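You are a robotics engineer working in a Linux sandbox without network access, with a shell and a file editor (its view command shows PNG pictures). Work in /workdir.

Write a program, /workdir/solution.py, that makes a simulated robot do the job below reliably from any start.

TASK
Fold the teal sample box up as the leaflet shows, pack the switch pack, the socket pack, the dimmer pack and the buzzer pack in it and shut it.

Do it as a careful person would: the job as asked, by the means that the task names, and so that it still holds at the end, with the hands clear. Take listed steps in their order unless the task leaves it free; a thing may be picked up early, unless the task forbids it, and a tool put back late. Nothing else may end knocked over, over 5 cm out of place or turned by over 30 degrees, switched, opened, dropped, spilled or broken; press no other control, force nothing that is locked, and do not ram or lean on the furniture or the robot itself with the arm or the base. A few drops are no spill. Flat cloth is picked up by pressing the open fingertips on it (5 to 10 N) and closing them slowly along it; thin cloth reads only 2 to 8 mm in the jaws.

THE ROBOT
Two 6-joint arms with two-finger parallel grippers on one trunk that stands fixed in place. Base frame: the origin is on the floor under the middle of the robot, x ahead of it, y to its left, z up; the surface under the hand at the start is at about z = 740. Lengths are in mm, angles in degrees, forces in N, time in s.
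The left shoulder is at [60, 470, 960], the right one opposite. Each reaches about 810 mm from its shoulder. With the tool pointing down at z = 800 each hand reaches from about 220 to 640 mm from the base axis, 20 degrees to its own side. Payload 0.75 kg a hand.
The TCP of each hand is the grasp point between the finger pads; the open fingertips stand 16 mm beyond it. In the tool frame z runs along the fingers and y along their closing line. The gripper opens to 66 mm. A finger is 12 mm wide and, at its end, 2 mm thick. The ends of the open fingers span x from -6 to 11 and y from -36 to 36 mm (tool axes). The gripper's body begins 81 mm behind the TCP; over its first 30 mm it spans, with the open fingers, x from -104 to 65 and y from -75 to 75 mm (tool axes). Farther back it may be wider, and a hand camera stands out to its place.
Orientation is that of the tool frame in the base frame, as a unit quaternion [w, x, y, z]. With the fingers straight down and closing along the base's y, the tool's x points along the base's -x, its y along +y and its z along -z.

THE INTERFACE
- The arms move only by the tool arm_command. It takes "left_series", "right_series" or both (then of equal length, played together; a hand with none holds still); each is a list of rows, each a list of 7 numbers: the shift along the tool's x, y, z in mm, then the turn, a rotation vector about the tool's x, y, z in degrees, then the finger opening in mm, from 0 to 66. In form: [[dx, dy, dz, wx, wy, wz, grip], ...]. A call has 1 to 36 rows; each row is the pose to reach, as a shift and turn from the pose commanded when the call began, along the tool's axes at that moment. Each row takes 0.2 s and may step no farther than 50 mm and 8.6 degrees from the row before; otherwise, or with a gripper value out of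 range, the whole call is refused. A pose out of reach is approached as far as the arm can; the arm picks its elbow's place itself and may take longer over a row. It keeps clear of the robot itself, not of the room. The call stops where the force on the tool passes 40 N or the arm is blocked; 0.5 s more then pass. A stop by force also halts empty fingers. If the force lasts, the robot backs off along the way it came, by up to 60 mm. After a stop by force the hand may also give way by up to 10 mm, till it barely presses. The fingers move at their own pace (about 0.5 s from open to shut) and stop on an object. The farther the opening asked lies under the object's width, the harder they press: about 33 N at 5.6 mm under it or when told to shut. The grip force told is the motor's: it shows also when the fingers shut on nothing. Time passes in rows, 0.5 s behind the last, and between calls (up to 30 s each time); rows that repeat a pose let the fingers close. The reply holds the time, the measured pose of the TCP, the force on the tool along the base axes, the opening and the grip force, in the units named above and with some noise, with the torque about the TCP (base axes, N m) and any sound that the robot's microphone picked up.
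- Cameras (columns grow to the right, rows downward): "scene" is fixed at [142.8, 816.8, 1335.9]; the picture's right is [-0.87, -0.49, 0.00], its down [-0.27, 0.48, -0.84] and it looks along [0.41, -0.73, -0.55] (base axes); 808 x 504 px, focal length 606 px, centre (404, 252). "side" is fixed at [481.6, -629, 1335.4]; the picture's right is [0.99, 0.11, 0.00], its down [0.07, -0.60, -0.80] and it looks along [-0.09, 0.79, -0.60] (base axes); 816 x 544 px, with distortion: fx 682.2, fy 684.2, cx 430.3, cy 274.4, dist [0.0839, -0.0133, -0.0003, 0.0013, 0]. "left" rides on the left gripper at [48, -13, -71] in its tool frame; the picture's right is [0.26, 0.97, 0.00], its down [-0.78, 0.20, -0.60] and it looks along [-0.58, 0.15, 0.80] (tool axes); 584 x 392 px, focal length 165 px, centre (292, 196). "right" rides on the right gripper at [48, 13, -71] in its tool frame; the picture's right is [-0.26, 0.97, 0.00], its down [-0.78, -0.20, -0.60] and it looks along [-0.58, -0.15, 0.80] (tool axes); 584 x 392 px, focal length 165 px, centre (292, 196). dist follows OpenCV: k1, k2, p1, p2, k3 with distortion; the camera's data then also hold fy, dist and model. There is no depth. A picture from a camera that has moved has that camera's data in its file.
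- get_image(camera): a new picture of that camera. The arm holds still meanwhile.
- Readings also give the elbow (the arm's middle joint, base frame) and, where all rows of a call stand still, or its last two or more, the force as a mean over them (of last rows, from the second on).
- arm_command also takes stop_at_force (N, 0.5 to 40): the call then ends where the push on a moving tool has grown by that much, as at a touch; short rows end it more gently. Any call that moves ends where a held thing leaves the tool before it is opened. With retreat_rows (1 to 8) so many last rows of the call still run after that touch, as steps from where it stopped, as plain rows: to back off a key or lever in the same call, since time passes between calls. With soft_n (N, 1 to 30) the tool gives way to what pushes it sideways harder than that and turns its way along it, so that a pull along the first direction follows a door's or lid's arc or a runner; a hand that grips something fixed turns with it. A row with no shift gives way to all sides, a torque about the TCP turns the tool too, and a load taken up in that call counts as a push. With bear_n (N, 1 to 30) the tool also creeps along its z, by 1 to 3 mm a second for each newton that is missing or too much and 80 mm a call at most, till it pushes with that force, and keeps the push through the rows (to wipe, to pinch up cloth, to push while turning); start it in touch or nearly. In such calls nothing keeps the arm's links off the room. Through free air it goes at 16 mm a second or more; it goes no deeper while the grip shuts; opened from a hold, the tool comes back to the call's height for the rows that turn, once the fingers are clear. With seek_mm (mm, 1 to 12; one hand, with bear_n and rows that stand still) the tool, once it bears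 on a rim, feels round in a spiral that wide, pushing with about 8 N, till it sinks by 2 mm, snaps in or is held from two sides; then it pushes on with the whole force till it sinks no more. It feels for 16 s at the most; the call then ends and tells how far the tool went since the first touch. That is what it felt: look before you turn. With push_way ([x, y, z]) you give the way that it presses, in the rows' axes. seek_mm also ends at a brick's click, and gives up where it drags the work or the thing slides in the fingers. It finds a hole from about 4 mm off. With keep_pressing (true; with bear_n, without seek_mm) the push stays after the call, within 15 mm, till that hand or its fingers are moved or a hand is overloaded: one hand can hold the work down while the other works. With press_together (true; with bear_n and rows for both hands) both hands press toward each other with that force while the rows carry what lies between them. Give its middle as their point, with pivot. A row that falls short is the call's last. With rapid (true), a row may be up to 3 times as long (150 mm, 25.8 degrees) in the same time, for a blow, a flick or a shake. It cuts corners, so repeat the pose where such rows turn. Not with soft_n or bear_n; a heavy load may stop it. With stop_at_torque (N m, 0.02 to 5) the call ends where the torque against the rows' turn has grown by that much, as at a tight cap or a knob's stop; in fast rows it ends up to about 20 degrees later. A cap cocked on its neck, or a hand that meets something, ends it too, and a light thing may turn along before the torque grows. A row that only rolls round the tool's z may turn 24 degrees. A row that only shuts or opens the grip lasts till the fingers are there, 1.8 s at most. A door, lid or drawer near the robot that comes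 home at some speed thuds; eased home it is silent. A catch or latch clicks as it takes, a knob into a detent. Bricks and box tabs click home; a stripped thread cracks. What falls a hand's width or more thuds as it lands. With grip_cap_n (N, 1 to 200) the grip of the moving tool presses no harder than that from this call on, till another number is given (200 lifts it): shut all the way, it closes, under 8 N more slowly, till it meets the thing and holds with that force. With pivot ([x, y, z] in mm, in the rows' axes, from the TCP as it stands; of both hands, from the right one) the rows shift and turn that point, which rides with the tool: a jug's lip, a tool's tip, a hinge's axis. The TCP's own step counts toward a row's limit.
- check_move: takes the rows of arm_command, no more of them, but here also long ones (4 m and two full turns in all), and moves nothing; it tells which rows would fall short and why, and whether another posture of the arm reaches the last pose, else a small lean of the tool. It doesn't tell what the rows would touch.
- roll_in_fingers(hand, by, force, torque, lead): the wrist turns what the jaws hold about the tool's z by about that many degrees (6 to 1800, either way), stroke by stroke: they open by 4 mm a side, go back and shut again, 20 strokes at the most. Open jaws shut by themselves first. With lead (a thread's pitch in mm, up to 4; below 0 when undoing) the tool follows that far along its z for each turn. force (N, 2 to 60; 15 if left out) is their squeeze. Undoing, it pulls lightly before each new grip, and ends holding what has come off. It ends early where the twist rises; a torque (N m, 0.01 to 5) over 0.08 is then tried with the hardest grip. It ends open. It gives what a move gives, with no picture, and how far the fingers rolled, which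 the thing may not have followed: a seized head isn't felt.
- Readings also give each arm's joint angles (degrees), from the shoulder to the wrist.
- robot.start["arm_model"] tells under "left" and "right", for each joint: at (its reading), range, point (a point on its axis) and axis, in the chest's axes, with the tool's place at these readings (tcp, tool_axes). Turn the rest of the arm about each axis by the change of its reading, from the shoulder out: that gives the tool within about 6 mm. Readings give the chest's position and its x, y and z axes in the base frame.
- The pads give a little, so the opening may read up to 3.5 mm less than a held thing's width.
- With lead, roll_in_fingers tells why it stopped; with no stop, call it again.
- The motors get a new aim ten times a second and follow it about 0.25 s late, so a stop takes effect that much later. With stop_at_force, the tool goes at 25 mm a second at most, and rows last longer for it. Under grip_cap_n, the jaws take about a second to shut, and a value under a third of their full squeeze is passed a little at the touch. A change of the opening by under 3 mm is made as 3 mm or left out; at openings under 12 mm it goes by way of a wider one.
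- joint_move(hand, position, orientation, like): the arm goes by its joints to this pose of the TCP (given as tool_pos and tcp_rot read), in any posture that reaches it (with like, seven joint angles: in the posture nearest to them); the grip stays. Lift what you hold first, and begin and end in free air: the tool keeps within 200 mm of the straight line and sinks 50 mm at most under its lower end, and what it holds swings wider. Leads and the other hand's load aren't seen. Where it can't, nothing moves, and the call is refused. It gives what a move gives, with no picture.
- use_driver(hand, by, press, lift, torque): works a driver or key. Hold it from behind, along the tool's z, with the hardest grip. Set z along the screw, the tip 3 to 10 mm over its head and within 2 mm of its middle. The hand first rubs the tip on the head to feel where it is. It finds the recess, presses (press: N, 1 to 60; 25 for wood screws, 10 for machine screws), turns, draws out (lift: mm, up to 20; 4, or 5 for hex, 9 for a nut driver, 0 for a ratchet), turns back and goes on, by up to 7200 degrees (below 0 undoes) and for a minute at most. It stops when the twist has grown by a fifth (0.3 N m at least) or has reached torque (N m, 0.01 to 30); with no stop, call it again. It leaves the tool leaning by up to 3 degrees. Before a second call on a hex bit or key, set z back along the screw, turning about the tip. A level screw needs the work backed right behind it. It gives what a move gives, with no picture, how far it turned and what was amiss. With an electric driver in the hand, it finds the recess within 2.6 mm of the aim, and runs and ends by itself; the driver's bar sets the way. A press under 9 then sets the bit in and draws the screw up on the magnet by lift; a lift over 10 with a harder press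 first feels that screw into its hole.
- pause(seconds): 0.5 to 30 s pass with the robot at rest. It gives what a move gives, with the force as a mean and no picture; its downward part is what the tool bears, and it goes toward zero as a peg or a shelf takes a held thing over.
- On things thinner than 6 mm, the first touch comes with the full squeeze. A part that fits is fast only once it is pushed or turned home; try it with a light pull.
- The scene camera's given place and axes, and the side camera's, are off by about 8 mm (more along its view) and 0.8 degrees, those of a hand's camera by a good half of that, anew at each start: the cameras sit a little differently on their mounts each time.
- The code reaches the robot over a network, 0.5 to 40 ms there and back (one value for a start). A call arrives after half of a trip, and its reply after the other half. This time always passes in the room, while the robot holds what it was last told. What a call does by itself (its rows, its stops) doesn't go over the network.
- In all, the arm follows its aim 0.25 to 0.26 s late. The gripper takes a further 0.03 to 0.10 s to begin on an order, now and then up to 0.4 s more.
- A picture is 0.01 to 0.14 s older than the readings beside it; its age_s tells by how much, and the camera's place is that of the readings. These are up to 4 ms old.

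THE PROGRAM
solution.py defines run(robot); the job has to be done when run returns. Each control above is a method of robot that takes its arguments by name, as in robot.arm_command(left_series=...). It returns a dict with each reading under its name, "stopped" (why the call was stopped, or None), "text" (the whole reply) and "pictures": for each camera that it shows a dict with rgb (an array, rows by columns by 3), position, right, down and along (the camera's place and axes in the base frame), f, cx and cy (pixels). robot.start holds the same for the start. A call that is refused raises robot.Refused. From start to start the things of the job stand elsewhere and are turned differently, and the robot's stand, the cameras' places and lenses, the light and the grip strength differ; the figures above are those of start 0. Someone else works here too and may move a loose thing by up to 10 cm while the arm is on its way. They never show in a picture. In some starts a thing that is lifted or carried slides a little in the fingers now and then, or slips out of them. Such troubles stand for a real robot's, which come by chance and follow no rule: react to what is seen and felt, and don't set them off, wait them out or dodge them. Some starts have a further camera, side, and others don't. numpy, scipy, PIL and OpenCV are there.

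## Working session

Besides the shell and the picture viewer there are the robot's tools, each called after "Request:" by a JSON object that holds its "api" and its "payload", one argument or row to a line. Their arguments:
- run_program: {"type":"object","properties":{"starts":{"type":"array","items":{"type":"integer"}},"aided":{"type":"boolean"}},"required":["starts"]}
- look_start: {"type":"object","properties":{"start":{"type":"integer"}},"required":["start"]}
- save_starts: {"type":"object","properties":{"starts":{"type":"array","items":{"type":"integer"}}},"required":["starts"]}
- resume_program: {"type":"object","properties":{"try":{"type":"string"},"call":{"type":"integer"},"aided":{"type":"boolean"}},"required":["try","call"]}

Start 0 reads:
time_s: 0.0
left_tool_pos: [391.0, 147.6, 976.6]
left_tcp_rot: [-0.005, 0.0, 1.0, 0.004]
left_ft_force: [0.6, 0.5, 0.9]
left_torque: [0.05, -0.03, -0.03]
left_width: 66.0
left_gripper_force: 0.1
left_joint angles: [44.2, 21.9, 0.0, 75.6, 0.1, 83.2, 44.1]
left_elbow: [180.0, 352.9, 1216.1]
right_tool_pos: [333.2, -119.2, 1013.6]
right_tcp_rot: [-0.004, 0.0, 1.0, -0.004]
right_ft_force: [-1.0, -1.1, -0.3]
right_torque: [-0.02, 0.0, 0.0]
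right_width: 66.0
right_gripper_force: 0.0
right_joint angles: [52.1, 17.6, 0.0, 75.2, 0.0, 87.9, 52.0]
right_elbow: [149.9, -354.0, 1228.1]
chest position: [0.1, -0.0, 959.8]
chest axes: [[1.0, -0.0004, 0.0], [0.0004, 1.0, 0.0], [0.0, 0.0, 1.0]]
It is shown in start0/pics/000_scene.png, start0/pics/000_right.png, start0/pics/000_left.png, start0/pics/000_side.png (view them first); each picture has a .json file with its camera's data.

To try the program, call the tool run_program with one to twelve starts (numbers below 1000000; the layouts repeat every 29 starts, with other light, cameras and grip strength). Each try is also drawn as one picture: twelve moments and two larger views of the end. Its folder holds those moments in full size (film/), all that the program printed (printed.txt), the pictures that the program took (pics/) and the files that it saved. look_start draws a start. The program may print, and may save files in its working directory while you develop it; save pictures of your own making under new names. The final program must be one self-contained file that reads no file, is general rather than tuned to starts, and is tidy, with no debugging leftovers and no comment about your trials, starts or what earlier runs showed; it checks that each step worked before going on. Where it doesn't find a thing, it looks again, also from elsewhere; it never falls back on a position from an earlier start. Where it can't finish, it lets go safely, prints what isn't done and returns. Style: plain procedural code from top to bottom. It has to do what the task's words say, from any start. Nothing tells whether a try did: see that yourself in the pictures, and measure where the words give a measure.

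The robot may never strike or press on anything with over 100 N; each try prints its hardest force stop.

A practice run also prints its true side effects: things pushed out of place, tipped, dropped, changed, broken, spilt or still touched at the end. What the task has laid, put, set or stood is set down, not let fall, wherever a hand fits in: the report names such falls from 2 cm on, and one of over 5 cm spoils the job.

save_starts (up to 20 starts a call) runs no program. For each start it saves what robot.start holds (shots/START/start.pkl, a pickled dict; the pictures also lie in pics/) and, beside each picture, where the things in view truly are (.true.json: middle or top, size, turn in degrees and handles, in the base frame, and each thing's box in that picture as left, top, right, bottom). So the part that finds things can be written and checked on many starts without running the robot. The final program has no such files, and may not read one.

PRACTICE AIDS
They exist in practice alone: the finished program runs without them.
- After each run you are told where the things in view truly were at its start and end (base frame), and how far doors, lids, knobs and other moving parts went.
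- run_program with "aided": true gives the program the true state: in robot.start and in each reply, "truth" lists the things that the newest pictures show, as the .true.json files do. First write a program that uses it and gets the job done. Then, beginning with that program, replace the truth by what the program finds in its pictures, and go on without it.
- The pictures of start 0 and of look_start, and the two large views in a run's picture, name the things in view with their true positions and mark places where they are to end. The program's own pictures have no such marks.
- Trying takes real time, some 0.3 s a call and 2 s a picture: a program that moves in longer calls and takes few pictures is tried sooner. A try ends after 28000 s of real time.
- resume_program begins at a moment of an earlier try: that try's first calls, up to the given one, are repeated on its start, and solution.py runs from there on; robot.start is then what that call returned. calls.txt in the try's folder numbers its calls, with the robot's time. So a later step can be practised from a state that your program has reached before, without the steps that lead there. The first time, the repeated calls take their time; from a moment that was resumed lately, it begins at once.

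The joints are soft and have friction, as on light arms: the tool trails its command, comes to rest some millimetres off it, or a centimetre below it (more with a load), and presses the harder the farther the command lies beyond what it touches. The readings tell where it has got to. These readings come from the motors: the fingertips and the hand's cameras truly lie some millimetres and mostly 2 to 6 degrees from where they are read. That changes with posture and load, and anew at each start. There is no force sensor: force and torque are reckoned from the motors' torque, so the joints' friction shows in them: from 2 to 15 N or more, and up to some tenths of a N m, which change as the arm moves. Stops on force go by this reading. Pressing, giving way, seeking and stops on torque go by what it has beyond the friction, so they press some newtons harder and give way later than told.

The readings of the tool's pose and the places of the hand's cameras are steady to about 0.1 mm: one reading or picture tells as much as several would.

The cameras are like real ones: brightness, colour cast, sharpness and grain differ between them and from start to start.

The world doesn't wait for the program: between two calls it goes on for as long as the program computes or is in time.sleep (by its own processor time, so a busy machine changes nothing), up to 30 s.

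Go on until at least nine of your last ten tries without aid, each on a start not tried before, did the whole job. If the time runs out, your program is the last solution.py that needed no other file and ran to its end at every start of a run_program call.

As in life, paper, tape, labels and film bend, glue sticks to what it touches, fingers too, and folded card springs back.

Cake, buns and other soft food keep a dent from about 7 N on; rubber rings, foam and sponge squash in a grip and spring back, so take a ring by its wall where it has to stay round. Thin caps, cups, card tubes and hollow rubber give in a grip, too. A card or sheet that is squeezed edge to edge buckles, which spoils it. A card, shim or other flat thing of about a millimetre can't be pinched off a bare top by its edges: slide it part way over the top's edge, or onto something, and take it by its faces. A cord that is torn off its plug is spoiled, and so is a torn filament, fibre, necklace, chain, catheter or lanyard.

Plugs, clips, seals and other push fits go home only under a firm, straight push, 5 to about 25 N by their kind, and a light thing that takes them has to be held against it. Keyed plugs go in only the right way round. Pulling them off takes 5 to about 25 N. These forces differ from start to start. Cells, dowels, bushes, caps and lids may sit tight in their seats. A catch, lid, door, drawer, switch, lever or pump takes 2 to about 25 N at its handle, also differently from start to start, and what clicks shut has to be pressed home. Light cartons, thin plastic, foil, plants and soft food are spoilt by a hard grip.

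```bash
cd /workdir; ls -laR . | head -50; cat start0/pics/*.json; nproc; free -g; python3 -c "import numpy, scipy, cv2, PIL; print(numpy.__version__, scipy.__version__, cv2.__version__, PIL.__version__)"
```

```text
.:
total 16
drwxr-xr-x  4 agent agent 4096 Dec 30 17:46 .
drwxr-xr-x 22 root  root  4096 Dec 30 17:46 ..
drwxr-xr-x  2 agent agent 4096 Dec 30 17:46 pics
drwxr-xr-x  3 agent agent 4096 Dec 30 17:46 start0

./pics:
total 8
drwxr-xr-x 2 agent agent 4096 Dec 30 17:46 .
drwxr-xr-x 4 agent agent 4096 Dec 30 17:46 ..

./start0:
total 12
drwxr-xr-x 3 agent agent 4096 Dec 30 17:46 .
drwxr-xr-x 4 agent agent 4096 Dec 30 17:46 ..
drwxr-xr-x 2 agent agent 4096 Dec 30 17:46 pics

./start0/pics:
total 1944
drwxr-xr-x 2 agent agent   4096 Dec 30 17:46 .
drwxr-xr-x 3 agent agent   4096 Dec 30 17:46 ..
-rw-r--r-- 1 agent agent    195 Jan  1  1970 000_left.json
-rw-r--r-- 1 agent agent 311410 Jan  1  1970 000_left.png
-rw-r--r-- 1 agent agent    198 Jan  1  1970 000_right.json
-rw-r--r-- 1 agent agent 340183 Jan  1  1970 000_right.png
-rw-r--r-- 1 agent agent    197 Jan  1  1970 000_scene.json
-rw-r--r-- 1 agent agent 623649 Jan  1  1970 000_scene.png
-rw-r--r-- 1 agent agent    274 Jan  1  1970 000_side.json
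-rw-r--r-- 1 agent agent 678955 Jan  1  1970 000_side.png
{"position": [343.7, 134.6, 1047.9], "right": [-0.2553, 0.9668, 0.0111], "down": [0.7816, 0.1996, 0.5909], "along": [0.569, 0.1595, -0.8066], "f": 164.8, "cx": 292.0, "cy": 196.0, "age_s": 0.046}{"position": [285.4, -106.0, 1084.5], "right": [0.2549, 0.9669, -0.0099], "down": [0.7794, -0.1994, 0.594], "along": [0.5724, -0.1592, -0.8045], "f": 164.8, "cx": 292.0, "cy": 196.0, "age_s": 0.028}{"position": [142.8, 816.8, 1335.9], "right": [-0.8711, -0.4912, 0.0], "down": [-0.2683, 0.4758, -0.8376], "along": [0.4114, -0.7296, -0.5462], "f": 605.6, "cx": 404.0, "cy": 252.0, "age_s": 0.082}{"position": [481.6, -629.0, 1335.4], "right": [0.9939, 0.1102, 0.0], "down": [0.0663, -0.5984, -0.7984], "along": [-0.088, 0.7936, -0.6021], "f": 682.2, "cx": 430.3, "cy": 274.4, "fy": 684.2, "dist": [0.0839, -0.0133, -0.0003, 0.0013, 0], "model": "radial", "age_s": 0.092}2
               total        used        free      shared  buff/cache   available
Mem:               3           0           3           0           0           3
Swap:              0           0           0
2.3.5 1.16.1 4.12.0 12.3.0
```

View /workdir/start0/pics/000_scene.png

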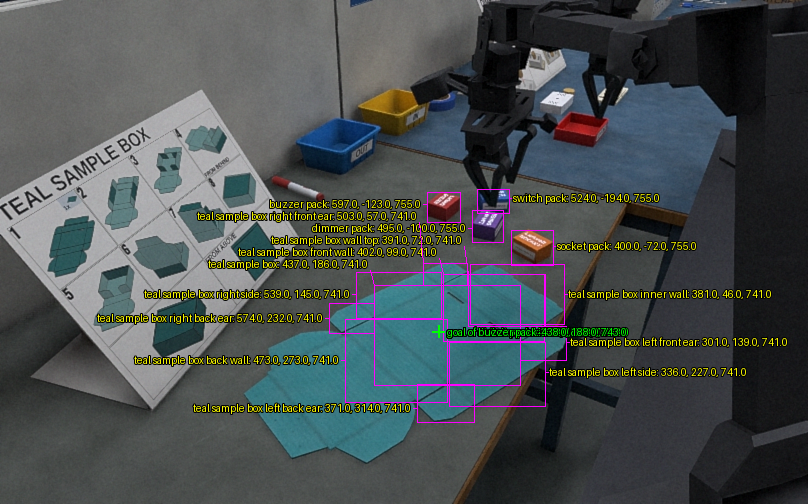

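View /workdir/start0/pics/000_side.png

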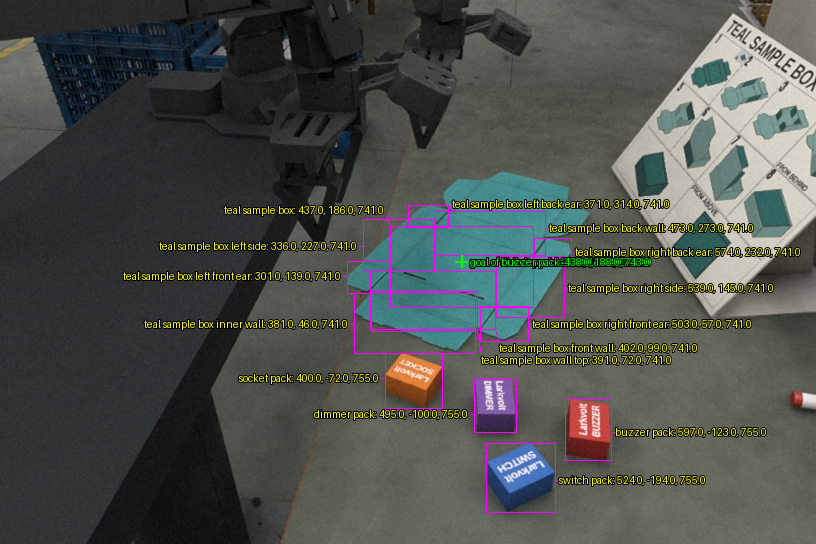

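View /workdir/start0/pics/000_left.png

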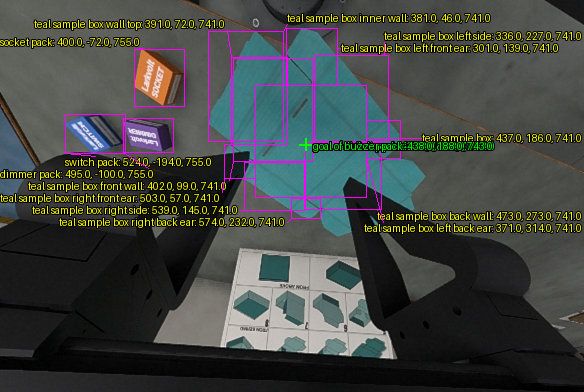

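View /workdir/start0/pics/000_right.png

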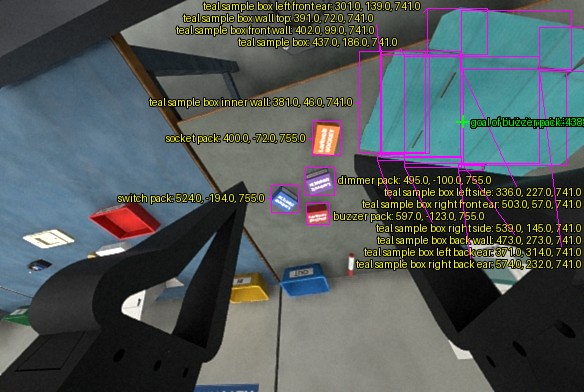

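Request:
{"api": "save_starts", "payload": {
  "starts": [0,1,2,3,4,5,6,7,8,9,10,11,12,13,14]
}}

```text
shots/0: start.pkl, pics/000_scene.true.json, pics/000_right.true.json, pics/000_left.true.json, pics/000_side.true.json
shots/1: start.pkl, pics/000_scene.true.json, pics/000_right.true.json, pics/000_left.true.json, pics/000_side.true.json
shots/2: start.pkl, pics/000_scene.true.json, pics/000_right.true.json, pics/000_left.true.json, pics/000_side.true.json
shots/3: start.pkl, pics/000_scene.true.json, pics/000_right.true.json, pics/000_left.true.json, pics/000_side.true.json
shots/4: start.pkl, pics/000_scene.true.json, pics/000_right.true.json, pics/000_left.true.json, pics/000_side.true.json
shots/5: start.pkl, pics/000_scene.true.json, pics/000_right.true.json, pics/000_left.true.json, pics/000_side.true.json
shots/6: start.pkl, pics/000_scene.true.json, pics/000_right.true.json, pics/000_left.true.json, pics/000_side.true.json
shots/7: start.pkl, pics/000_scene.true.json, pics/000_right.true.json, pics/000_left.true.json, pics/000_side.true.json
shots/8: start.pkl, pics/000_scene.true.json, pics/000_right.true.json, pics/000_left.true.json, pics/000_side.true.json
shots/9: start.pkl, pics/000_scene.true.json, pics/000_right.true.json, pics/000_left.true.json, pics/000_side.true.json
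shots/10: start.pkl, pics/000_scene.true.json, pics/000_right.true.json, pics/000_left.true.json, pics/000_side.true.json
shots/11: start.pkl, pics/000_scene.true.json, pics/000_right.true.json, pics/000_left.true.json, pics/000_side.true.json
shots/12: start.pkl, pics/000_scene.true.json, pics/000_right.true.json, pics/000_left.true.json, pics/000_side.true.json
shots/13: start.pkl, pics/000_scene.true.json, pics/000_right.true.json, pics/000_left.true.json, pics/000_side.true.json
shots/14: start.pkl, pics/000_scene.true.json, pics/000_right.true.json, pics/000_left.true.json, pics/000_side.true.json
```

```bash
cd /workdir; ls -R shots/0; cat shots/0/pics/000_scene.true.json; python3 -c "
import pickle
d=pickle.load(open('shots/0/start.pkl','rb'))
for k,v in d.items():
    if k=='pictures':
        for c,p in v.items(): print(c,{a:(b if a!='rgb' else b.shape) for a,b in p.items()})
    else: print(k,v)
"
```

```text
shots/0:
pics
start.pkl

shots/0/pics:
000_left.json
000_left.png
000_left.true.json
000_right.json
000_right.png
000_right.true.json
000_scene.json
000_scene.png
000_scene.true.json
000_side.json
000_side.png
000_side.true.json
{"time_s": 0.0, "things": [{"name": "teal sample box", "centre": [437.0, 186.0, 741.0], "size": [168.0, 138.0, 3.0], "yaw": -22.0, "tilt": 0, "foot_top_z": [740.0, 743.0], "box": [374, 285, 520, 385]}, {"name": "switch pack", "centre": [524.0, -194.0, 755.0], "size": [54.0, 42.0, 30.0], "yaw": -146.0, "tilt": 0, "foot_top_z": [740.0, 770.0], "box": [477, 189, 509, 213]}, {"name": "teal sample box inside", "top": [438.0, 188.0, 743.0], "size": [141.0, 101.0], "yaw": -22.0}, {"name": "socket pack", "centre": [400.0, -72.0, 755.0], "size": [54.0, 42.0, 30.0], "yaw": 160.0, "tilt": 0, "foot_top_z": [740.0, 770.0], "box": [511, 230, 553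, 265]}, {"name": "dimmer pack", "centre": [495.0, -100.0, 755.0], "size": [54.0, 42.0, 30.0], "yaw": -83.0, "tilt": 0, "foot_top_z": [740.0, 770.0], "box": [472, 210, 503, 242]}, {"name": "buzzer pack", "centre": [597.0, -123.0, 755.0], "size": [54.0, 42.0, 30.0], "yaw": 86.0, "tilt": 0, "foot_top_z": [740.0, 770.0], "box": [427, 192, 460, 222]}, {"name": "teal sample box front wall", "centre": [402.0, 99.0, 741.0], "moves": "turns", "axis": [-0.93, 0.37, 0.0], "pivot": [411.0, 122.0, 741.0], "now": -0.0, "shut_open": [90.0, 0.0], "box": [443, 274, 544, 341]}, {"name": "teal sample box wall top", "centre": [391.0, 72.0, 741.0], "moves": "turns", "axis": [-0.93, 0.37, 0.0], "pivot": [393.0, 76.0, 741.0], "now": -0.0, "shut_open": [90.0, 0.0], "box": [468, 274, 545, 326]}, {"name": "teal sample box left front ear", "centre": [301.0, 139.0, 741.0], "handles": [[301.0, 114.0, 741.0]], "moves": "turns", "axis": [-0.93, 0.37, 0.0], "pivot": [311.0, 166.0, 741.0], "now": -0.0, "shut_open": [90.0, 0.0], "box": [520, 326, 566, 360]}, {"name": "teal sample box left side", "centre": [336.0, 227.0, 741.0], "moves": "turns", "axis": [0.37, 0.93, 0.0], "pivot": [359.0, 218.0, 741.0], "now": -0.0, "shut_open": [90.0, 0.0], "box": [449, 342, 545, 406]}, {"name": "teal sample box inner wall", "centre": [381.0, 46.0, 741.0], "handles": [[375.0, 31.0, 741.0]], "moves": "turns", "axis": [-0.93, 0.37, 0.0], "pivot": [390.0, 69.0, 741.0], "now": 0.0, "shut_open": [90.0, 0.0], "box": [470, 264, 564, 324]}, {"name": "teal sample box right front ear", "centre": [503.0, 57.0, 741.0], "handles": [[490.0, 38.0, 741.0]], "moves": "turns", "axis": [-0.93, 0.37, 0.0], "pivot": [514.0, 84.0, 741.0], "now": -0.0, "shut_open": [90.0, 0.0], "box": [423, 263, 467, 285]}, {"name": "teal sample box right side",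 "centre": [539.0, 145.0, 741.0], "moves": "turns", "axis": [-0.37, -0.93, 0.0], "pivot": [515.0, 155.0, 741.0], "now": -0.0, "shut_open": [90.0, 0.0], "box": [356, 272, 441, 318]}, {"name": "teal sample box back wall", "centre": [473.0, 273.0, 741.0], "moves": "turns", "axis": [0.93, -0.37, 0.0], "pivot": [463.0, 250.0, 741.0], "now": -0.0, "shut_open": [90.0, 0.0], "box": [345, 319, 447, 402]}, {"name": "teal sample box left back ear", "centre": [371.0, 314.0, 741.0], "handles": [[389.0, 330.0, 741.0]], "moves": "turns", "axis": [0.93, -0.37, 0.0], "pivot": [360.0, 288.0, 741.0], "now": 0.0, "shut_open": [90.0, 0.0], "box": [417, 384, 474, 422]}, {"name": "teal sample box right back ear", "centre": [574.0, 232.0, 741.0], "handles": [[578.0, 254.0, 741.0]], "moves": "turns", "axis": [0.93, -0.37, 0.0], "pivot": [564.0, 206.0, 741.0], "now": 0.0, "shut_open": [90.0, 0.0], "box": [329, 303, 374, 333]}]}stopped None
text time_s: 0.0
left_tool_pos: [391.0, 147.6, 976.6]
left_tcp_rot: [-0.005, 0.0, 1.0, 0.004]
left_ft_force: [0.6, 0.5, 0.9]
left_torque: [0.05, -0.03, -0.03]
left_width: 66.0
left_gripper_force: 0.1
left_joint angles: [44.2, 21.9, 0.0, 75.6, 0.1, 83.2, 44.1]
left_elbow: [180.0, 352.9, 1216.1]
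right_tool_pos: [333.2, -119.2, 1013.6]
right_tcp_rot: [-0.004, 0.0, 1.0, -0.004]
right_ft_force: [-1.0, -1.1, -0.3]
right_torque: [-0.02, 0.0, 0.0]
right_width: 66.0
right_gripper_force: 0.0
right_joint angles: [52.1, 17.6, 0.0, 75.2, 0.0, 87.9, 52.0]
right_elbow: [149.9, -354.0, 1228.1]
chest position: [0.1, -0.0, 959.8]
chest axes: [[1.0, -0.0004, 0.0], [0.0004, 1.0, 0.0], [0.0, 0.0, 1.0]]
time_s 0.0
left_tool_pos [391.0, 147.6, 976.6]
left_tcp_rot [-0.005, 0.0, 1.0, 0.004]
left_ft_force [0.6, 0.5, 0.9]
left_torque [0.05, -0.03, -0.03]
left_width 66.0
left_gripper_force 0.1
left_joint angles [44.2, 21.9, 0.0, 75.6, 0.1, 83.2, 44.1]
left_elbow [180.0, 352.9, 1216.1]
right_tool_pos [333.2, -119.2, 1013.6]
right_tcp_rot [-0.004, 0.0, 1.0, -0.004]
right_ft_force [-1.0, -1.1, -0.3]
right_torque [-0.02, 0.0, 0.0]
right_width 66.0
right_gripper_force 0.0
right_joint angles [52.1, 17.6, 0.0, 75.2, 0.0, 87.9, 52.0]
right_elbow [149.9, -354.0, 1228.1]
chest position [0.1, -0.0, 959.8]
chest axes [[1.0, -0.0004, 0.0], [0.0004, 1.0, 0.0], [0.0, 0.0, 1.0]]
scene {'position': array([ 142.8,  816.8, 1335.9]), 'right': array([-0.8711, -0.4912,  0.    ]), 'down': array([-0.2683,  0.4758, -0.8376]), 'along': array([ 0.4114, -0.7296, -0.5462]), 'f': 605.6, 'cx': 404.0, 'cy': 252.0, 'age_s': 0.082, 'rgb': (504, 808, 3)}
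right {'position': array([ 285.4, -106. , 1084.5]), 'right': array([ 0.2549,  0.9669, -0.0099]), 'down': array([ 0.7794, -0.1994,  0.594 ]), 'along': array([ 0.5724, -0.1592, -0.8045]), 'f': 164.8, 'cx': 292.0, 'cy': 196.0, 'age_s': 0.028, 'rgb': (392, 584, 3)}
left {'position': array([ 343.7,  134.6, 1047.9]), 'right': array([-0.2553,  0.9668,  0.0111]), 'down': array([0.7816, 0.1996, 0.5909]), 'along': array([ 0.569 ,  0.1595, -0.8066]), 'f': 164.8, 'cx': 292.0, 'cy': 196.0, 'age_s': 0.046, 'rgb': (392, 584, 3)}
side {'position': array([ 481.6, -629. , 1335.4]), 'right': array([0.9939, 0.1102, 0.    ]), 'down': array([ 0.0663, -0.5984, -0.7984]), 'along': array([-0.088 ,  0.7936, -0.6021]), 'f': 682.2, 'cx': 430.3, 'cy': 274.4, 'fy': 684.2, 'dist': array([ 0.0839, -0.0133, -0.0003,  0.0013,  0.    ]), 'model': 'radial', 'age_s': 0.092, 'rgb': (544, 816, 3)}
arm_model {'left': {'at': [44.23, 21.94, 0.0, 75.61, 0.1, 83.25, 44.14], 'range': [[-175.0, 175.0], [-104.0, 70.0], [0.0, 0.0], [2.0, 178.0], [-175.0, 175.0], [-105.0, 126.0], [-175.0, 175.0]], 'point': [[60.0, 470.0, -48.1], [60.0, 470.0, 0.0], [60.0, 470.0, 0.0], [179.9, 353.3, 256.0], [322.0, 215.0, 229.7], [393.0, 145.8, 216.6], [391.8, 146.7, 111.9]], 'axis': [[0.0, 0.0, -1.0], [0.6975, 0.7166, 0.0], [0.0, 0.0, 0.0], [0.6975, 0.7166, 0.0], [-0.7104, 0.6915, 0.1315], [0.6973, 0.7167, -0.0018], [0.0113, -0.0085, 0.9999]], 'slides': [False, False, False, False, False, False, False], 'tcp': [390.8, 147.5, 16.9], 'tool_axes': [[-0.9999, 0.0005, 0.0105], [0.0005, 1.0, 0.0085], [-0.0105, 0.0085, -0.9999]]}, 'right': {'at': [52.09, 17.57, 0.0, 75.24, 0.02, 87.86, 51.99], 'range': [[-175.0, 175.0], [-104.0, 70.0], [0.0, 0.0], [2.0, 178.0], [-175.0, 175.0], [-105.0, 126.0], [-175.0, 175.0]], 'point': [[60.0, -470.0, -48.0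], [60.0, -470.0, 0.0], [60.0, -470.0, 0.0], [150.5, -353.7, 268.0], [273.3, -196.1, 258.2], [334.6, -117.3, 253.3], [333.8, -118.3, 148.6]], 'axis': [[0.0, 0.0, 1.0], [-0.789, 0.6144, 0.0], [0.0, 0.0, 0.0], [-0.789, 0.6144, 0.0], [0.6136, 0.7881, -0.049], [-0.789, 0.6144, 0.0003], [-0.0074, -0.009, -0.9999]], 'slides': [False, False, False, False, False, False, False], 'tcp': [333.2, -119.1, 53.6], 'tool_axes': [[-1.0, -0.0009, 0.0066], [-0.001, 1.0, -0.009], [-0.0066, -0.009, -0.9999]]}}
```

Request:
{"api": "save_starts", "payload": {
  "starts": [15,16,17,18,19,20,21,22,23,24,25,26,27,28]
}}

```text
shots/15: start.pkl, pics/000_scene.true.json, pics/000_right.true.json, pics/000_left.true.json, pics/000_side.true.json
shots/16: start.pkl, pics/000_scene.true.json, pics/000_right.true.json, pics/000_left.true.json, pics/000_side.true.json
shots/17: start.pkl, pics/000_scene.true.json, pics/000_right.true.json, pics/000_left.true.json, pics/000_side.true.json
shots/18: start.pkl, pics/000_scene.true.json, pics/000_right.true.json, pics/000_left.true.json, pics/000_side.true.json
shots/19: start.pkl, pics/000_scene.true.json, pics/000_right.true.json, pics/000_left.true.json, pics/000_side.true.json
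shots/20: start.pkl, pics/000_scene.true.json, pics/000_right.true.json, pics/000_left.true.json, pics/000_side.true.json
shots/21: start.pkl, pics/000_scene.true.json, pics/000_right.true.json, pics/000_left.true.json, pics/000_side.true.json
shots/22: start.pkl, pics/000_scene.true.json, pics/000_right.true.json, pics/000_left.true.json, pics/000_side.true.json
shots/23: start.pkl, pics/000_scene.true.json, pics/000_right.true.json, pics/000_left.true.json, pics/000_side.true.json
shots/24: start.pkl, pics/000_scene.true.json, pics/000_right.true.json, pics/000_left.true.json, pics/000_side.true.json
shots/25: start.pkl, pics/000_scene.true.json, pics/000_right.true.json, pics/000_left.true.json, pics/000_side.true.json
shots/26: start.pkl, pics/000_scene.true.json, pics/000_right.true.json, pics/000_left.true.json, pics/000_side.true.json
shots/27: start.pkl, pics/000_scene.true.json, pics/000_right.true.json, pics/000_left.true.json, pics/000_side.true.json
shots/28: start.pkl, pics/000_scene.true.json, pics/000_right.true.json, pics/000_left.true.json, pics/000_side.true.json
```

```bash
cd /workdir; mkdir -p tmp; python3 -c "
import json,glob,pickle
for s in range(29):
    d=pickle.load(open(f'shots/{s}/start.pkl','rb'))
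    T={}
    for f in glob.glob(f'shots/{s}/pics/*.true.json'):
        for t in json.load(open(f))['things']: T[t['name']]=t
    b=T['teal sample box']
    print(s,b['centre'],b['size'],b['yaw'],[ (n[:3],T[n]['centre'][:2],T[n]['yaw']) for n in ['switch pack','socket pack','dimmer pack','buzzer pack'] if n in T], T['switch pack']['size'], list(d['pictures']), len(T))
    print('     ',d['left_tool_pos'],d['right_tool_pos'],d['pictures']['scene']['position'],d['pictures']['scene']['f'], d['pictures']['left']['f'],d['chest position'], d['pictures']['left'].get('dist'), d['pictures']['scene'].get('dist'))
"
python3 -c "
from PIL import Image
im=Image.open('/workdir/shots/0/pics/000_scene.png'); print(im.size)
im.crop((0,80,320,420)).resize((1280,1360),Image.LANCZOS).save('/workdir/tmp/a.png')
"
```

```text
0 [437.0, 186.0, 741.0] [168.0, 138.0, 3.0] -22.0 [('swi', [524.0, -194.0], -146.0), ('soc', [400.0, -72.0], 160.0), ('dim', [495.0, -100.0], -83.0), ('buz', [597.0, -123.0], 86.0)] [54.0, 42.0, 30.0] ['scene', 'right', 'left', 'side'] 16
      [391.0, 147.6, 976.6] [333.2, -119.2, 1013.6] [ 142.8  816.8 1335.9] 605.6 164.8 [0.1, -0.0, 959.8] None None
1 [368.0, 171.0, 741.0] [168.0, 138.0, 3.0] -19.0 [('swi', [454.0, -152.0], -85.0), ('soc', [346.0, -218.0], -96.0), ('dim', [400.0, -311.0], -65.0), ('buz', [342.0, -131.0], -145.0)] [54.0, 42.0, 30.0] ['scene', 'right', 'left', 'side'] 16
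      [287.9, 36.0, 1052.5] [343.1, -287.8, 1009.3] [-153.5 -488.7 1419.6] 692.4 164.8 [-0.1, 0.2, 960.0] None None
2 [394.0, 111.0, 741.0] [168.0, 138.0, 3.0] 22.0 [('swi', [307.0, -350.0], 97.0), ('soc', [347.0, -122.0], -64.0), ('dim', [502.0, -128.0], 98.0), ('buz', [269.0, -130.0], 4.0)] [54.0, 42.0, 30.0] ['scene', 'right', 'left', 'side'] 16
      [348.8, 63.9, 1036.5] [401.5, -212.4, 1012.4] [ 208.3  652.7 1512.1] 559.4 164.8 [0.0, 0.1, 960.1] None None
3 [336.0, 114.0, 741.0] [168.0, 138.0, 3.0] 71.0 [('swi', [441.0, -99.0], -171.0), ('soc', [588.0, -69.0], -77.0), ('dim', [621.0, -182.0], 55.0), ('buz', [629.0, 58.0], 75.0)] [54.0, 42.0, 30.0] ['scene', 'right', 'left', 'side'] 16
      [329.3, 130.0, 1020.2] [317.7, -156.4, 1046.7] [ 754.5 -635.8 1821.9] 692.4 164.8 [0.1, 0.1, 960.1] None None
4 [367.0, 97.0, 741.0] [168.0, 138.0, 3.0] -29.0 [('swi', [255.0, -189.0], 59.0), ('soc', [567.0, -92.0], -30.0), ('dim', [454.0, -104.0], 127.0), ('buz', [438.0, -244.0], 99.0)] [54.0, 42.0, 30.0] ['scene', 'right', 'left', 'side'] 16
      [340.0, 97.6, 1020.4] [366.0, -293.7, 1034.0] [ -10.1 1144.3 1557.8] 692.4 164.8 [0.0, 0.1, 959.9] None None
5 [436.0, 237.0, 741.0] [168.0, 138.0, 3.0] -8.0 [('swi', [529.0, -136.0], 66.0), ('soc', [390.0, -95.0], 142.0), ('dim', [362.0, -213.0], -118.0), ('buz', [455.0, -179.0], -106.0)] [54.0, 42.0, 30.0] ['scene', 'right', 'left', 'side'] 15
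      [277.0, 87.0, 1070.0] [328.8, -131.7, 988.0] [  98.6  718.2 1525.8] 542.6 164.8 [0.1, 0.2, 960.0] None None
6 [391.0, 158.0, 741.0] [168.0, 138.0, 3.0] -6.0 [('swi', [304.0, -107.0], -132.0), ('soc', [544.0, -120.0], -177.0), ('dim', [444.0, -75.0], 42.0), ('buz', [485.0, -195.0], -10.0)] [54.0, 42.0, 30.0] ['scene', 'right', 'left', 'side'] 16
      [321.3, 148.8, 1037.9] [404.8, -200.6, 976.0] [-3.0000e-01 -4.1830e+02  1.4401e+03] 672.2 164.8 [-0.2, 0.1, 959.9] None None
7 [381.0, 102.0, 741.0] [168.0, 138.0, 3.0] 11.0 [('swi', [435.0, -199.0], -145.0), ('soc', [555.0, -286.0], 17.0), ('dim', [507.0, -76.0], 6.0), ('buz', [379.0, -278.0], -180.0)] [54.0, 42.0, 30.0] ['scene', 'right', 'left', 'side'] 16
      [350.1, 53.0, 1007.8] [308.3, -174.2, 1065.6] [ -70.2 1152.6 1985.6] 692.4 164.8 [0.0, 0.0, 960.0] None None
8 [431.0, 108.0, 741.0] [168.0, 138.0, 3.0] -23.0 [('swi', [339.0, -170.0], -98.0), ('soc', [478.0, -188.0], -71.0), ('dim', [412.0, -114.0], 178.0), ('buz', [600.0, -104.0], -136.0)] [54.0, 42.0, 30.0] ['scene', 'right', 'left', 'side'] 16
      [330.2, 127.9, 987.9] [325.2, -139.8, 1019.2] [  79.  -334.3 1557.2] 591.4 164.8 [-0.1, -0.0, 959.8] None None
9 [494.0, 318.0, 741.0] [168.0, 138.0, 3.0] 178.0 [('swi', [457.0, -37.0], -46.0), ('soc', [640.0, -75.0], 27.0), ('dim', [366.0, -108.0], -159.0), ('buz', [349.0, -202.0], -120.0)] [54.0, 42.0, 30.0] ['scene', 'right', 'left', 'side'] 16
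      [418.9, 235.7, 1007.4] [348.9, -57.1, 966.9] [ 346.3  821.6 1471.9] 548.8 164.8 [0.1, -0.2, 960.2] None None
10 [442.0, 204.0, 741.0] [168.0, 138.0, 3.0] 2.0 [('swi', [366.0, -226.0], -60.0), ('soc', [544.0, -164.0], -43.0), ('dim', [375.0, -101.0], 14.0), ('buz', [626.0, -233.0], 63.0)] [54.0, 42.0, 30.0] ['scene', 'right', 'left', 'side'] 15
      [280.1, 76.6, 1063.9] [365.9, -201.9, 1025.5] [-600.8  925.3 1979.4] 692.4 164.8 [0.0, 0.0, 960.0] None None
11 [396.0, 187.0, 741.0] [168.0, 138.0, 3.0] -44.0 [('swi', [486.0, -136.0], 10.0), ('soc', [633.0, -119.0], -146.0), ('dim', [498.0, -38.0], 129.0), ('buz', [382.0, -122.0], 162.0)] [54.0, 42.0, 30.0] ['scene', 'right', 'left', 'side'] 16
      [313.9, 164.1, 1052.0] [382.0, -170.1, 978.0] [  65.1  814.2 1357.1] 655.9 164.8 [0.1, 0.2, 960.1] None None
12 [342.0, 135.0, 741.0] [168.0, 138.0, 3.0] 2.0 [('swi', [289.0, -103.0], 126.0), ('soc', [395.0, -298.0], 74.0), ('dim', [409.0, -164.0], -136.0), ('buz', [501.0, -19.0], 100.0)] [54.0, 42.0, 30.0] ['scene', 'right', 'left', 'side'] 16
      [268.4, 110.4, 1076.1] [328.9, -130.0, 1022.2] [ 907.9 -415.2 1886.3] 692.4 164.8 [0.1, 0.0, 959.9] None None
13 [321.0, 156.0, 741.0] [168.0, 138.0, 3.0] 18.0 [('swi', [470.0, -73.0], 93.0), ('soc', [594.0, 129.0], 79.0), ('dim', [521.0, 12.0], -125.0), ('buz', [675.0, -152.0], -156.0)] [54.0, 42.0, 30.0] ['scene', 'right', 'left', 'side'] 16
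      [350.7, 228.7, 1052.5] [335.1, -112.9, 1004.1] [1082.3 -108.6 1487.1] 589.8 164.8 [-0.1, 0.1, 960.1] None None
14 [475.0, 219.0, 741.0] [168.0, 138.0, 3.0] 1.0 [('swi', [396.0, -142.0], -14.0), ('soc', [388.0, -230.0], 83.0), ('dim', [571.0, -99.0], -76.0), ('buz', [565.0, -21.0], -24.0)] [54.0, 42.0, 30.0] ['scene', 'right', 'left', 'side'] 16
      [377.6, 180.2, 989.4] [385.9, -160.3, 983.5] [ 144.2  570.3 1653.5] 586.4 164.8 [-0.0, -0.0, 960.1] None None
15 [428.0, 32.0, 741.0] [168.0, 138.0, 3.0] 34.0 [('swi', [422.0, -308.0], 155.0), ('soc', [342.0, -206.0], -26.0), ('dim', [493.0, -193.0], -6.0), ('buz', [269.0, -98.0], -138.0)] [54.0, 42.0, 30.0] ['scene', 'right', 'left', 'side'] 16
      [342.8, 88.5, 999.8] [376.7, -293.0, 1059.9] [  95.3 -470.3 1670.9] 572.1 164.8 [0.1, 0.1, 959.8] None None
16 [423.0, 178.0, 741.0] [168.0, 138.0, 3.0] 14.0 [('swi', [312.0, -122.0], -141.0), ('soc', [529.0, -322.0], -31.0), ('dim', [405.0, -119.0], 99.0), ('buz', [434.0, -339.0], 89.0)] [54.0, 42.0, 30.0] ['scene', 'right', 'left', 'side'] 16
      [280.6, 73.2, 1072.1] [431.6, -298.0, 1030.1] [  86.   750.7 1372.6] 603.6 164.8 [-0.0, 0.1, 960.0] None None
17 [448.0, 244.0, 741.0] [168.0, 138.0, 3.0] -8.0 [('swi', [478.0, -88.0], 8.0), ('soc', [603.0, 29.0], 90.0), ('dim', [497.0, -204.0], -105.0), ('buz', [488.0, 3.0], 158.0)] [54.0, 42.0, 30.0] ['scene', 'right', 'left', 'side'] 16
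      [392.4, 279.3, 1039.3] [341.0, -95.8, 1026.9] [ -82.  1179.5 2067.4] 692.4 164.8 [-0.2, -0.2, 960.0] None None
18 [389.0, 192.0, 741.0] [168.0, 138.0, 3.0] 12.0 [('swi', [500.0, -41.0], 169.0), ('soc', [369.0, -46.0], 7.0), ('dim', [474.0, -173.0], 122.0), ('buz', [587.0, -77.0], -10.0)] [54.0, 42.0, 30.0] ['scene', 'right', 'left', 'side'] 16
      [355.5, 220.6, 978.2] [325.0, -140.9, 1002.5] [ -84.1 1065.2 1510.7] 692.4 164.8 [-0.0, -0.2, 960.1] None None
19 [374.0, 140.0, 741.0] [168.0, 138.0, 3.0] 16.0 [('swi', [511.0, -225.0], 133.0), ('soc', [388.0, -98.0], -174.0), ('dim', [485.0, -72.0], -124.0), ('buz', [357.0, -225.0], -147.0)] [54.0, 42.0, 30.0] ['scene', 'right', 'left', 'side'] 16
      [337.7, 107.8, 1049.2] [360.1, -212.9, 1051.8] [ -69.7 -283.8 1520.3] 692.4 164.8 [-0.0, -0.0, 960.0] None None
20 [501.0, 175.0, 741.0] [168.0, 138.0, 3.0] 14.0 [('swi', [416.0, -66.0], 60.0), ('soc', [413.0, -156.0], 125.0), ('dim', [548.0, -68.0], 32.0), ('buz', [575.0, -224.0], -90.0)] [54.0, 42.0, 30.0] ['scene', 'right', 'left', 'side'] 14
      [280.4, 76.0, 1056.6] [375.9, -182.7, 1009.0] [ 138.3  677.6 1487. ] 509.3 164.8 [0.0, 0.0, 960.0] None None
21 [407.0, 179.0, 741.0] [168.0, 138.0, 3.0] -7.0 [('swi', [398.0, -247.0], 54.0), ('soc', [320.0, -105.0], -86.0), ('dim', [398.0, -107.0], -175.0), ('buz', [561.0, -53.0], -55.0)] [54.0, 42.0, 30.0] ['scene', 'right', 'left', 'side'] 16
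      [388.4, 217.8, 985.7] [337.3, -108.3, 1038.1] [1027.2  183.8 1477. ] 692.4 164.8 [0.1, -0.0, 960.0] None None
22 [428.0, 41.0, 741.0] [168.0, 138.0, 3.0] 14.0 [('swi', [501.0, -218.0], -112.0), ('soc', [313.0, -176.0], 165.0), ('dim', [417.0, -245.0], -53.0), ('buz', [458.0, -336.0], -139.0)] [54.0, 42.0, 30.0] ['scene', 'right', 'left', 'side'] 16
      [289.8, 13.8, 1069.7] [357.8, -306.8, 1065.2] [ 148.6 1011.4 1554. ] 692.4 164.8 [-0.1, 0.0, 959.8] None None
23 [444.0, 230.0, 741.0] [168.0, 138.0, 3.0] -27.0 [('swi', [374.0, -64.0], -113.0), ('soc', [371.0, -225.0], -79.0), ('dim', [532.0, 7.0], -112.0), ('buz', [552.0, -121.0], 151.0)] [54.0, 42.0, 30.0] ['scene', 'right', 'left', 'side'] 16
      [325.1, 140.5, 995.6] [385.5, -161.6, 973.1] [ 299.4  828.6 1536.9] 537.9 164.8 [-0.1, -0.1, 959.9] None None
24 [463.0, 141.0, 741.0] [168.0, 138.0, 3.0] -16.0 [('swi', [474.0, -118.0], -156.0), ('soc', [571.0, -191.0], 66.0), ('dim', [625.0, -110.0], 161.0), ('buz', [451.0, -264.0], 24.0)] [54.0, 42.0, 30.0] ['scene', 'right', 'left', 'side'] 16
      [385.2, 162.6, 971.0] [312.8, -167.1, 1059.4] [ -33.  -268.2 1551.5] 633.7 164.8 [0.1, 0.0, 960.0] None None
25 [345.0, 157.0, 741.0] [168.0, 138.0, 3.0] 48.0 [('swi', [575.0, -242.0], -52.0), ('soc', [451.0, -154.0], 45.0), ('dim', [622.0, -74.0], -81.0), ('buz', [622.0, 56.0], 130.0)] [54.0, 42.0, 30.0] ['scene', 'right', 'left', 'side'] 16
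      [370.0, 194.0, 967.6] [383.1, -167.1, 977.8] [1211.2  119.3 1789.7] 692.4 164.8 [-0.1, 0.1, 959.9] None None
26 [510.0, 190.0, 741.0] [168.0, 138.0, 3.0] -4.0 [('swi', [366.0, -48.0], 116.0), ('soc', [613.0, -98.0], -72.0), ('dim', [457.0, -281.0], 162.0), ('buz', [557.0, -176.0], -8.0)] [54.0, 42.0, 30.0] ['scene', 'right', 'left', 'side'] 16
      [391.0, 147.3, 975.2] [325.9, -138.8, 1056.1] [1191.7  584.6 1796.8] 692.4 164.8 [-0.0, 0.0, 960.2] None None
27 [370.0, 164.0, 741.0] [168.0, 138.0, 3.0] 18.0 [('swi', [425.0, -81.0], 42.0), ('soc', [598.0, -223.0], 87.0), ('dim', [492.0, -241.0], -111.0), ('buz', [524.0, -49.0], -86.0)] [54.0, 42.0, 30.0] ['scene', 'right', 'left', 'side'] 16
      [336.1, 112.7, 1020.7] [370.9, -193.3, 996.6] [  60.5  909.  1776.4] 657.8 164.8 [-0.0, -0.0, 960.0] None None
28 [268.0, 348.0, 741.0] [168.0, 138.0, 3.0] 33.0 [('swi', [439.0, -90.0], 27.0), ('soc', [281.0, 77.0], 102.0), ('dim', [451.0, 100.0], -33.0), ('buz', [533.0, 56.0], -78.0)] [54.0, 42.0, 30.0] ['scene', 'right', 'left', 'side'] 16
      [436.5, 371.8, 1063.6] [290.1, -9.9, 1063.5] [1043.9  216.9 1375.6] 681.8 164.8 [-0.1, 0.0, 960.0] None None
(808, 504)
```

View /workdir/tmp/a.png

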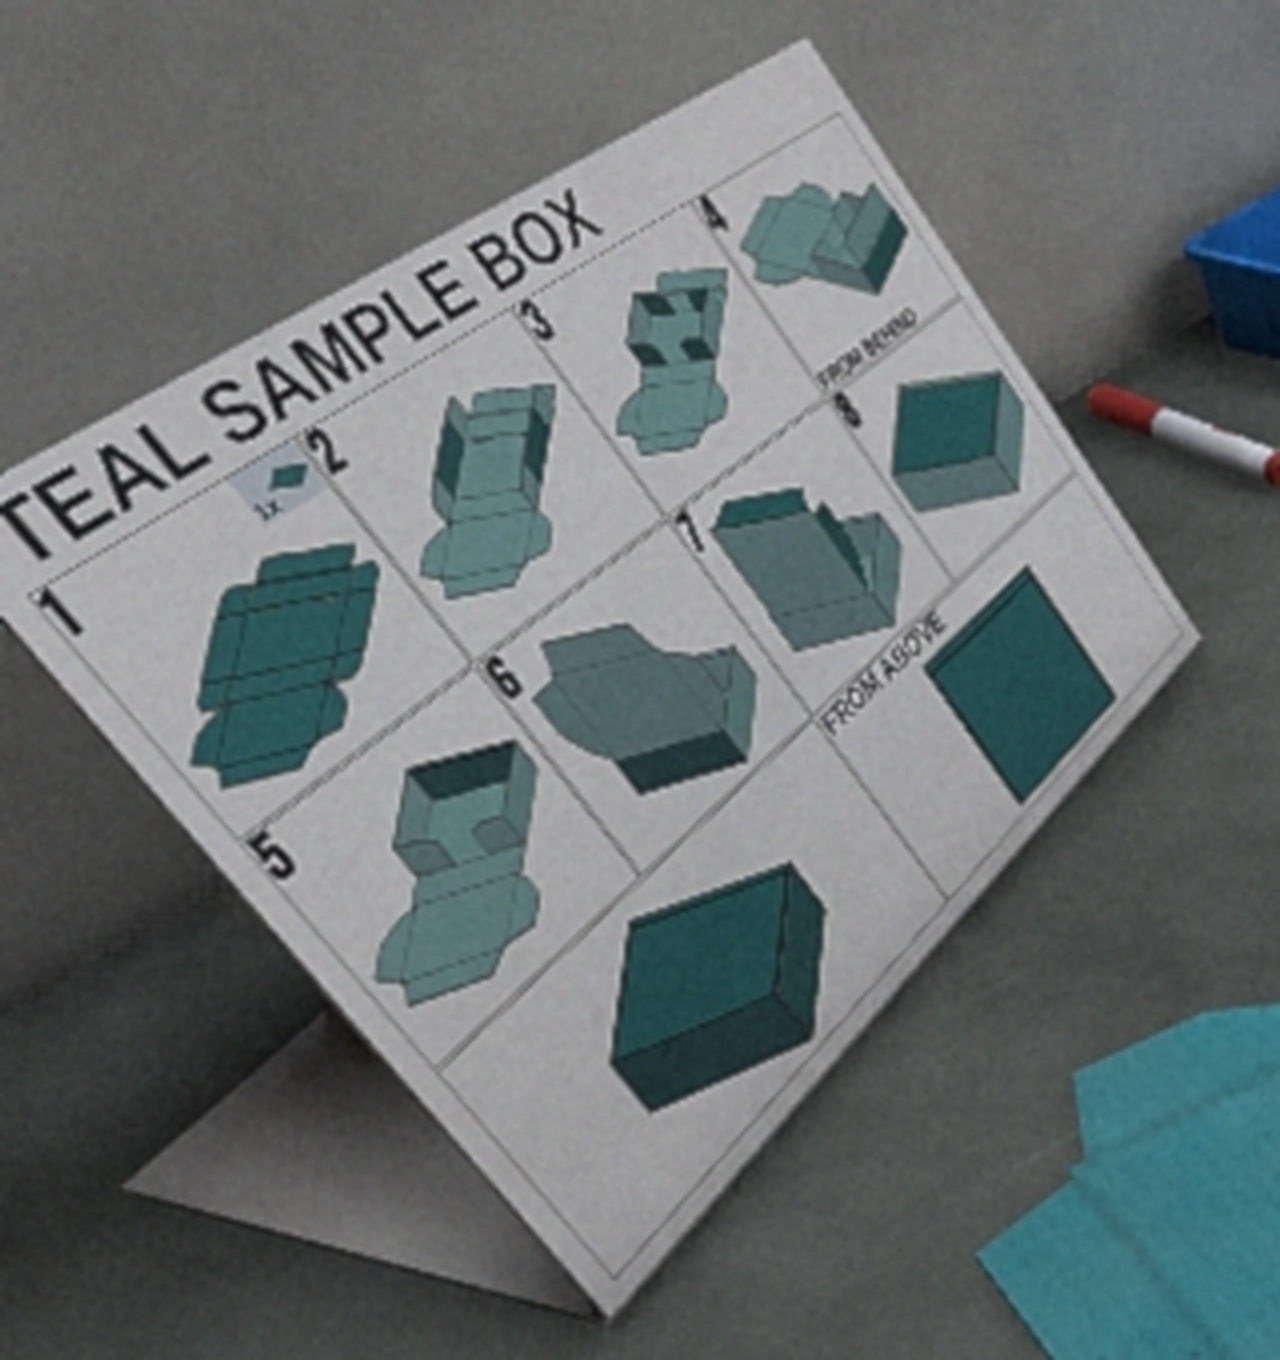

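```bash
cd /workdir; python3 -c "
from PIL import Image, ImageDraw
for k in range(0,29,10):
    W=Image.new('RGB',(606*3,378*4))
    for i,s in enumerate(range(k,min(k+10,29))):
        im=Image.open(f'shots/{s}/pics/000_scene.png').resize((606,378))
        ImageDraw.Draw(im).text((5,5),str(s),fill='yellow')
        W.paste(im,((i%3)*606,(i//3)*378))
    W.save(f'tmp/sc{k}.png')
"
```

```text
(no output)
```

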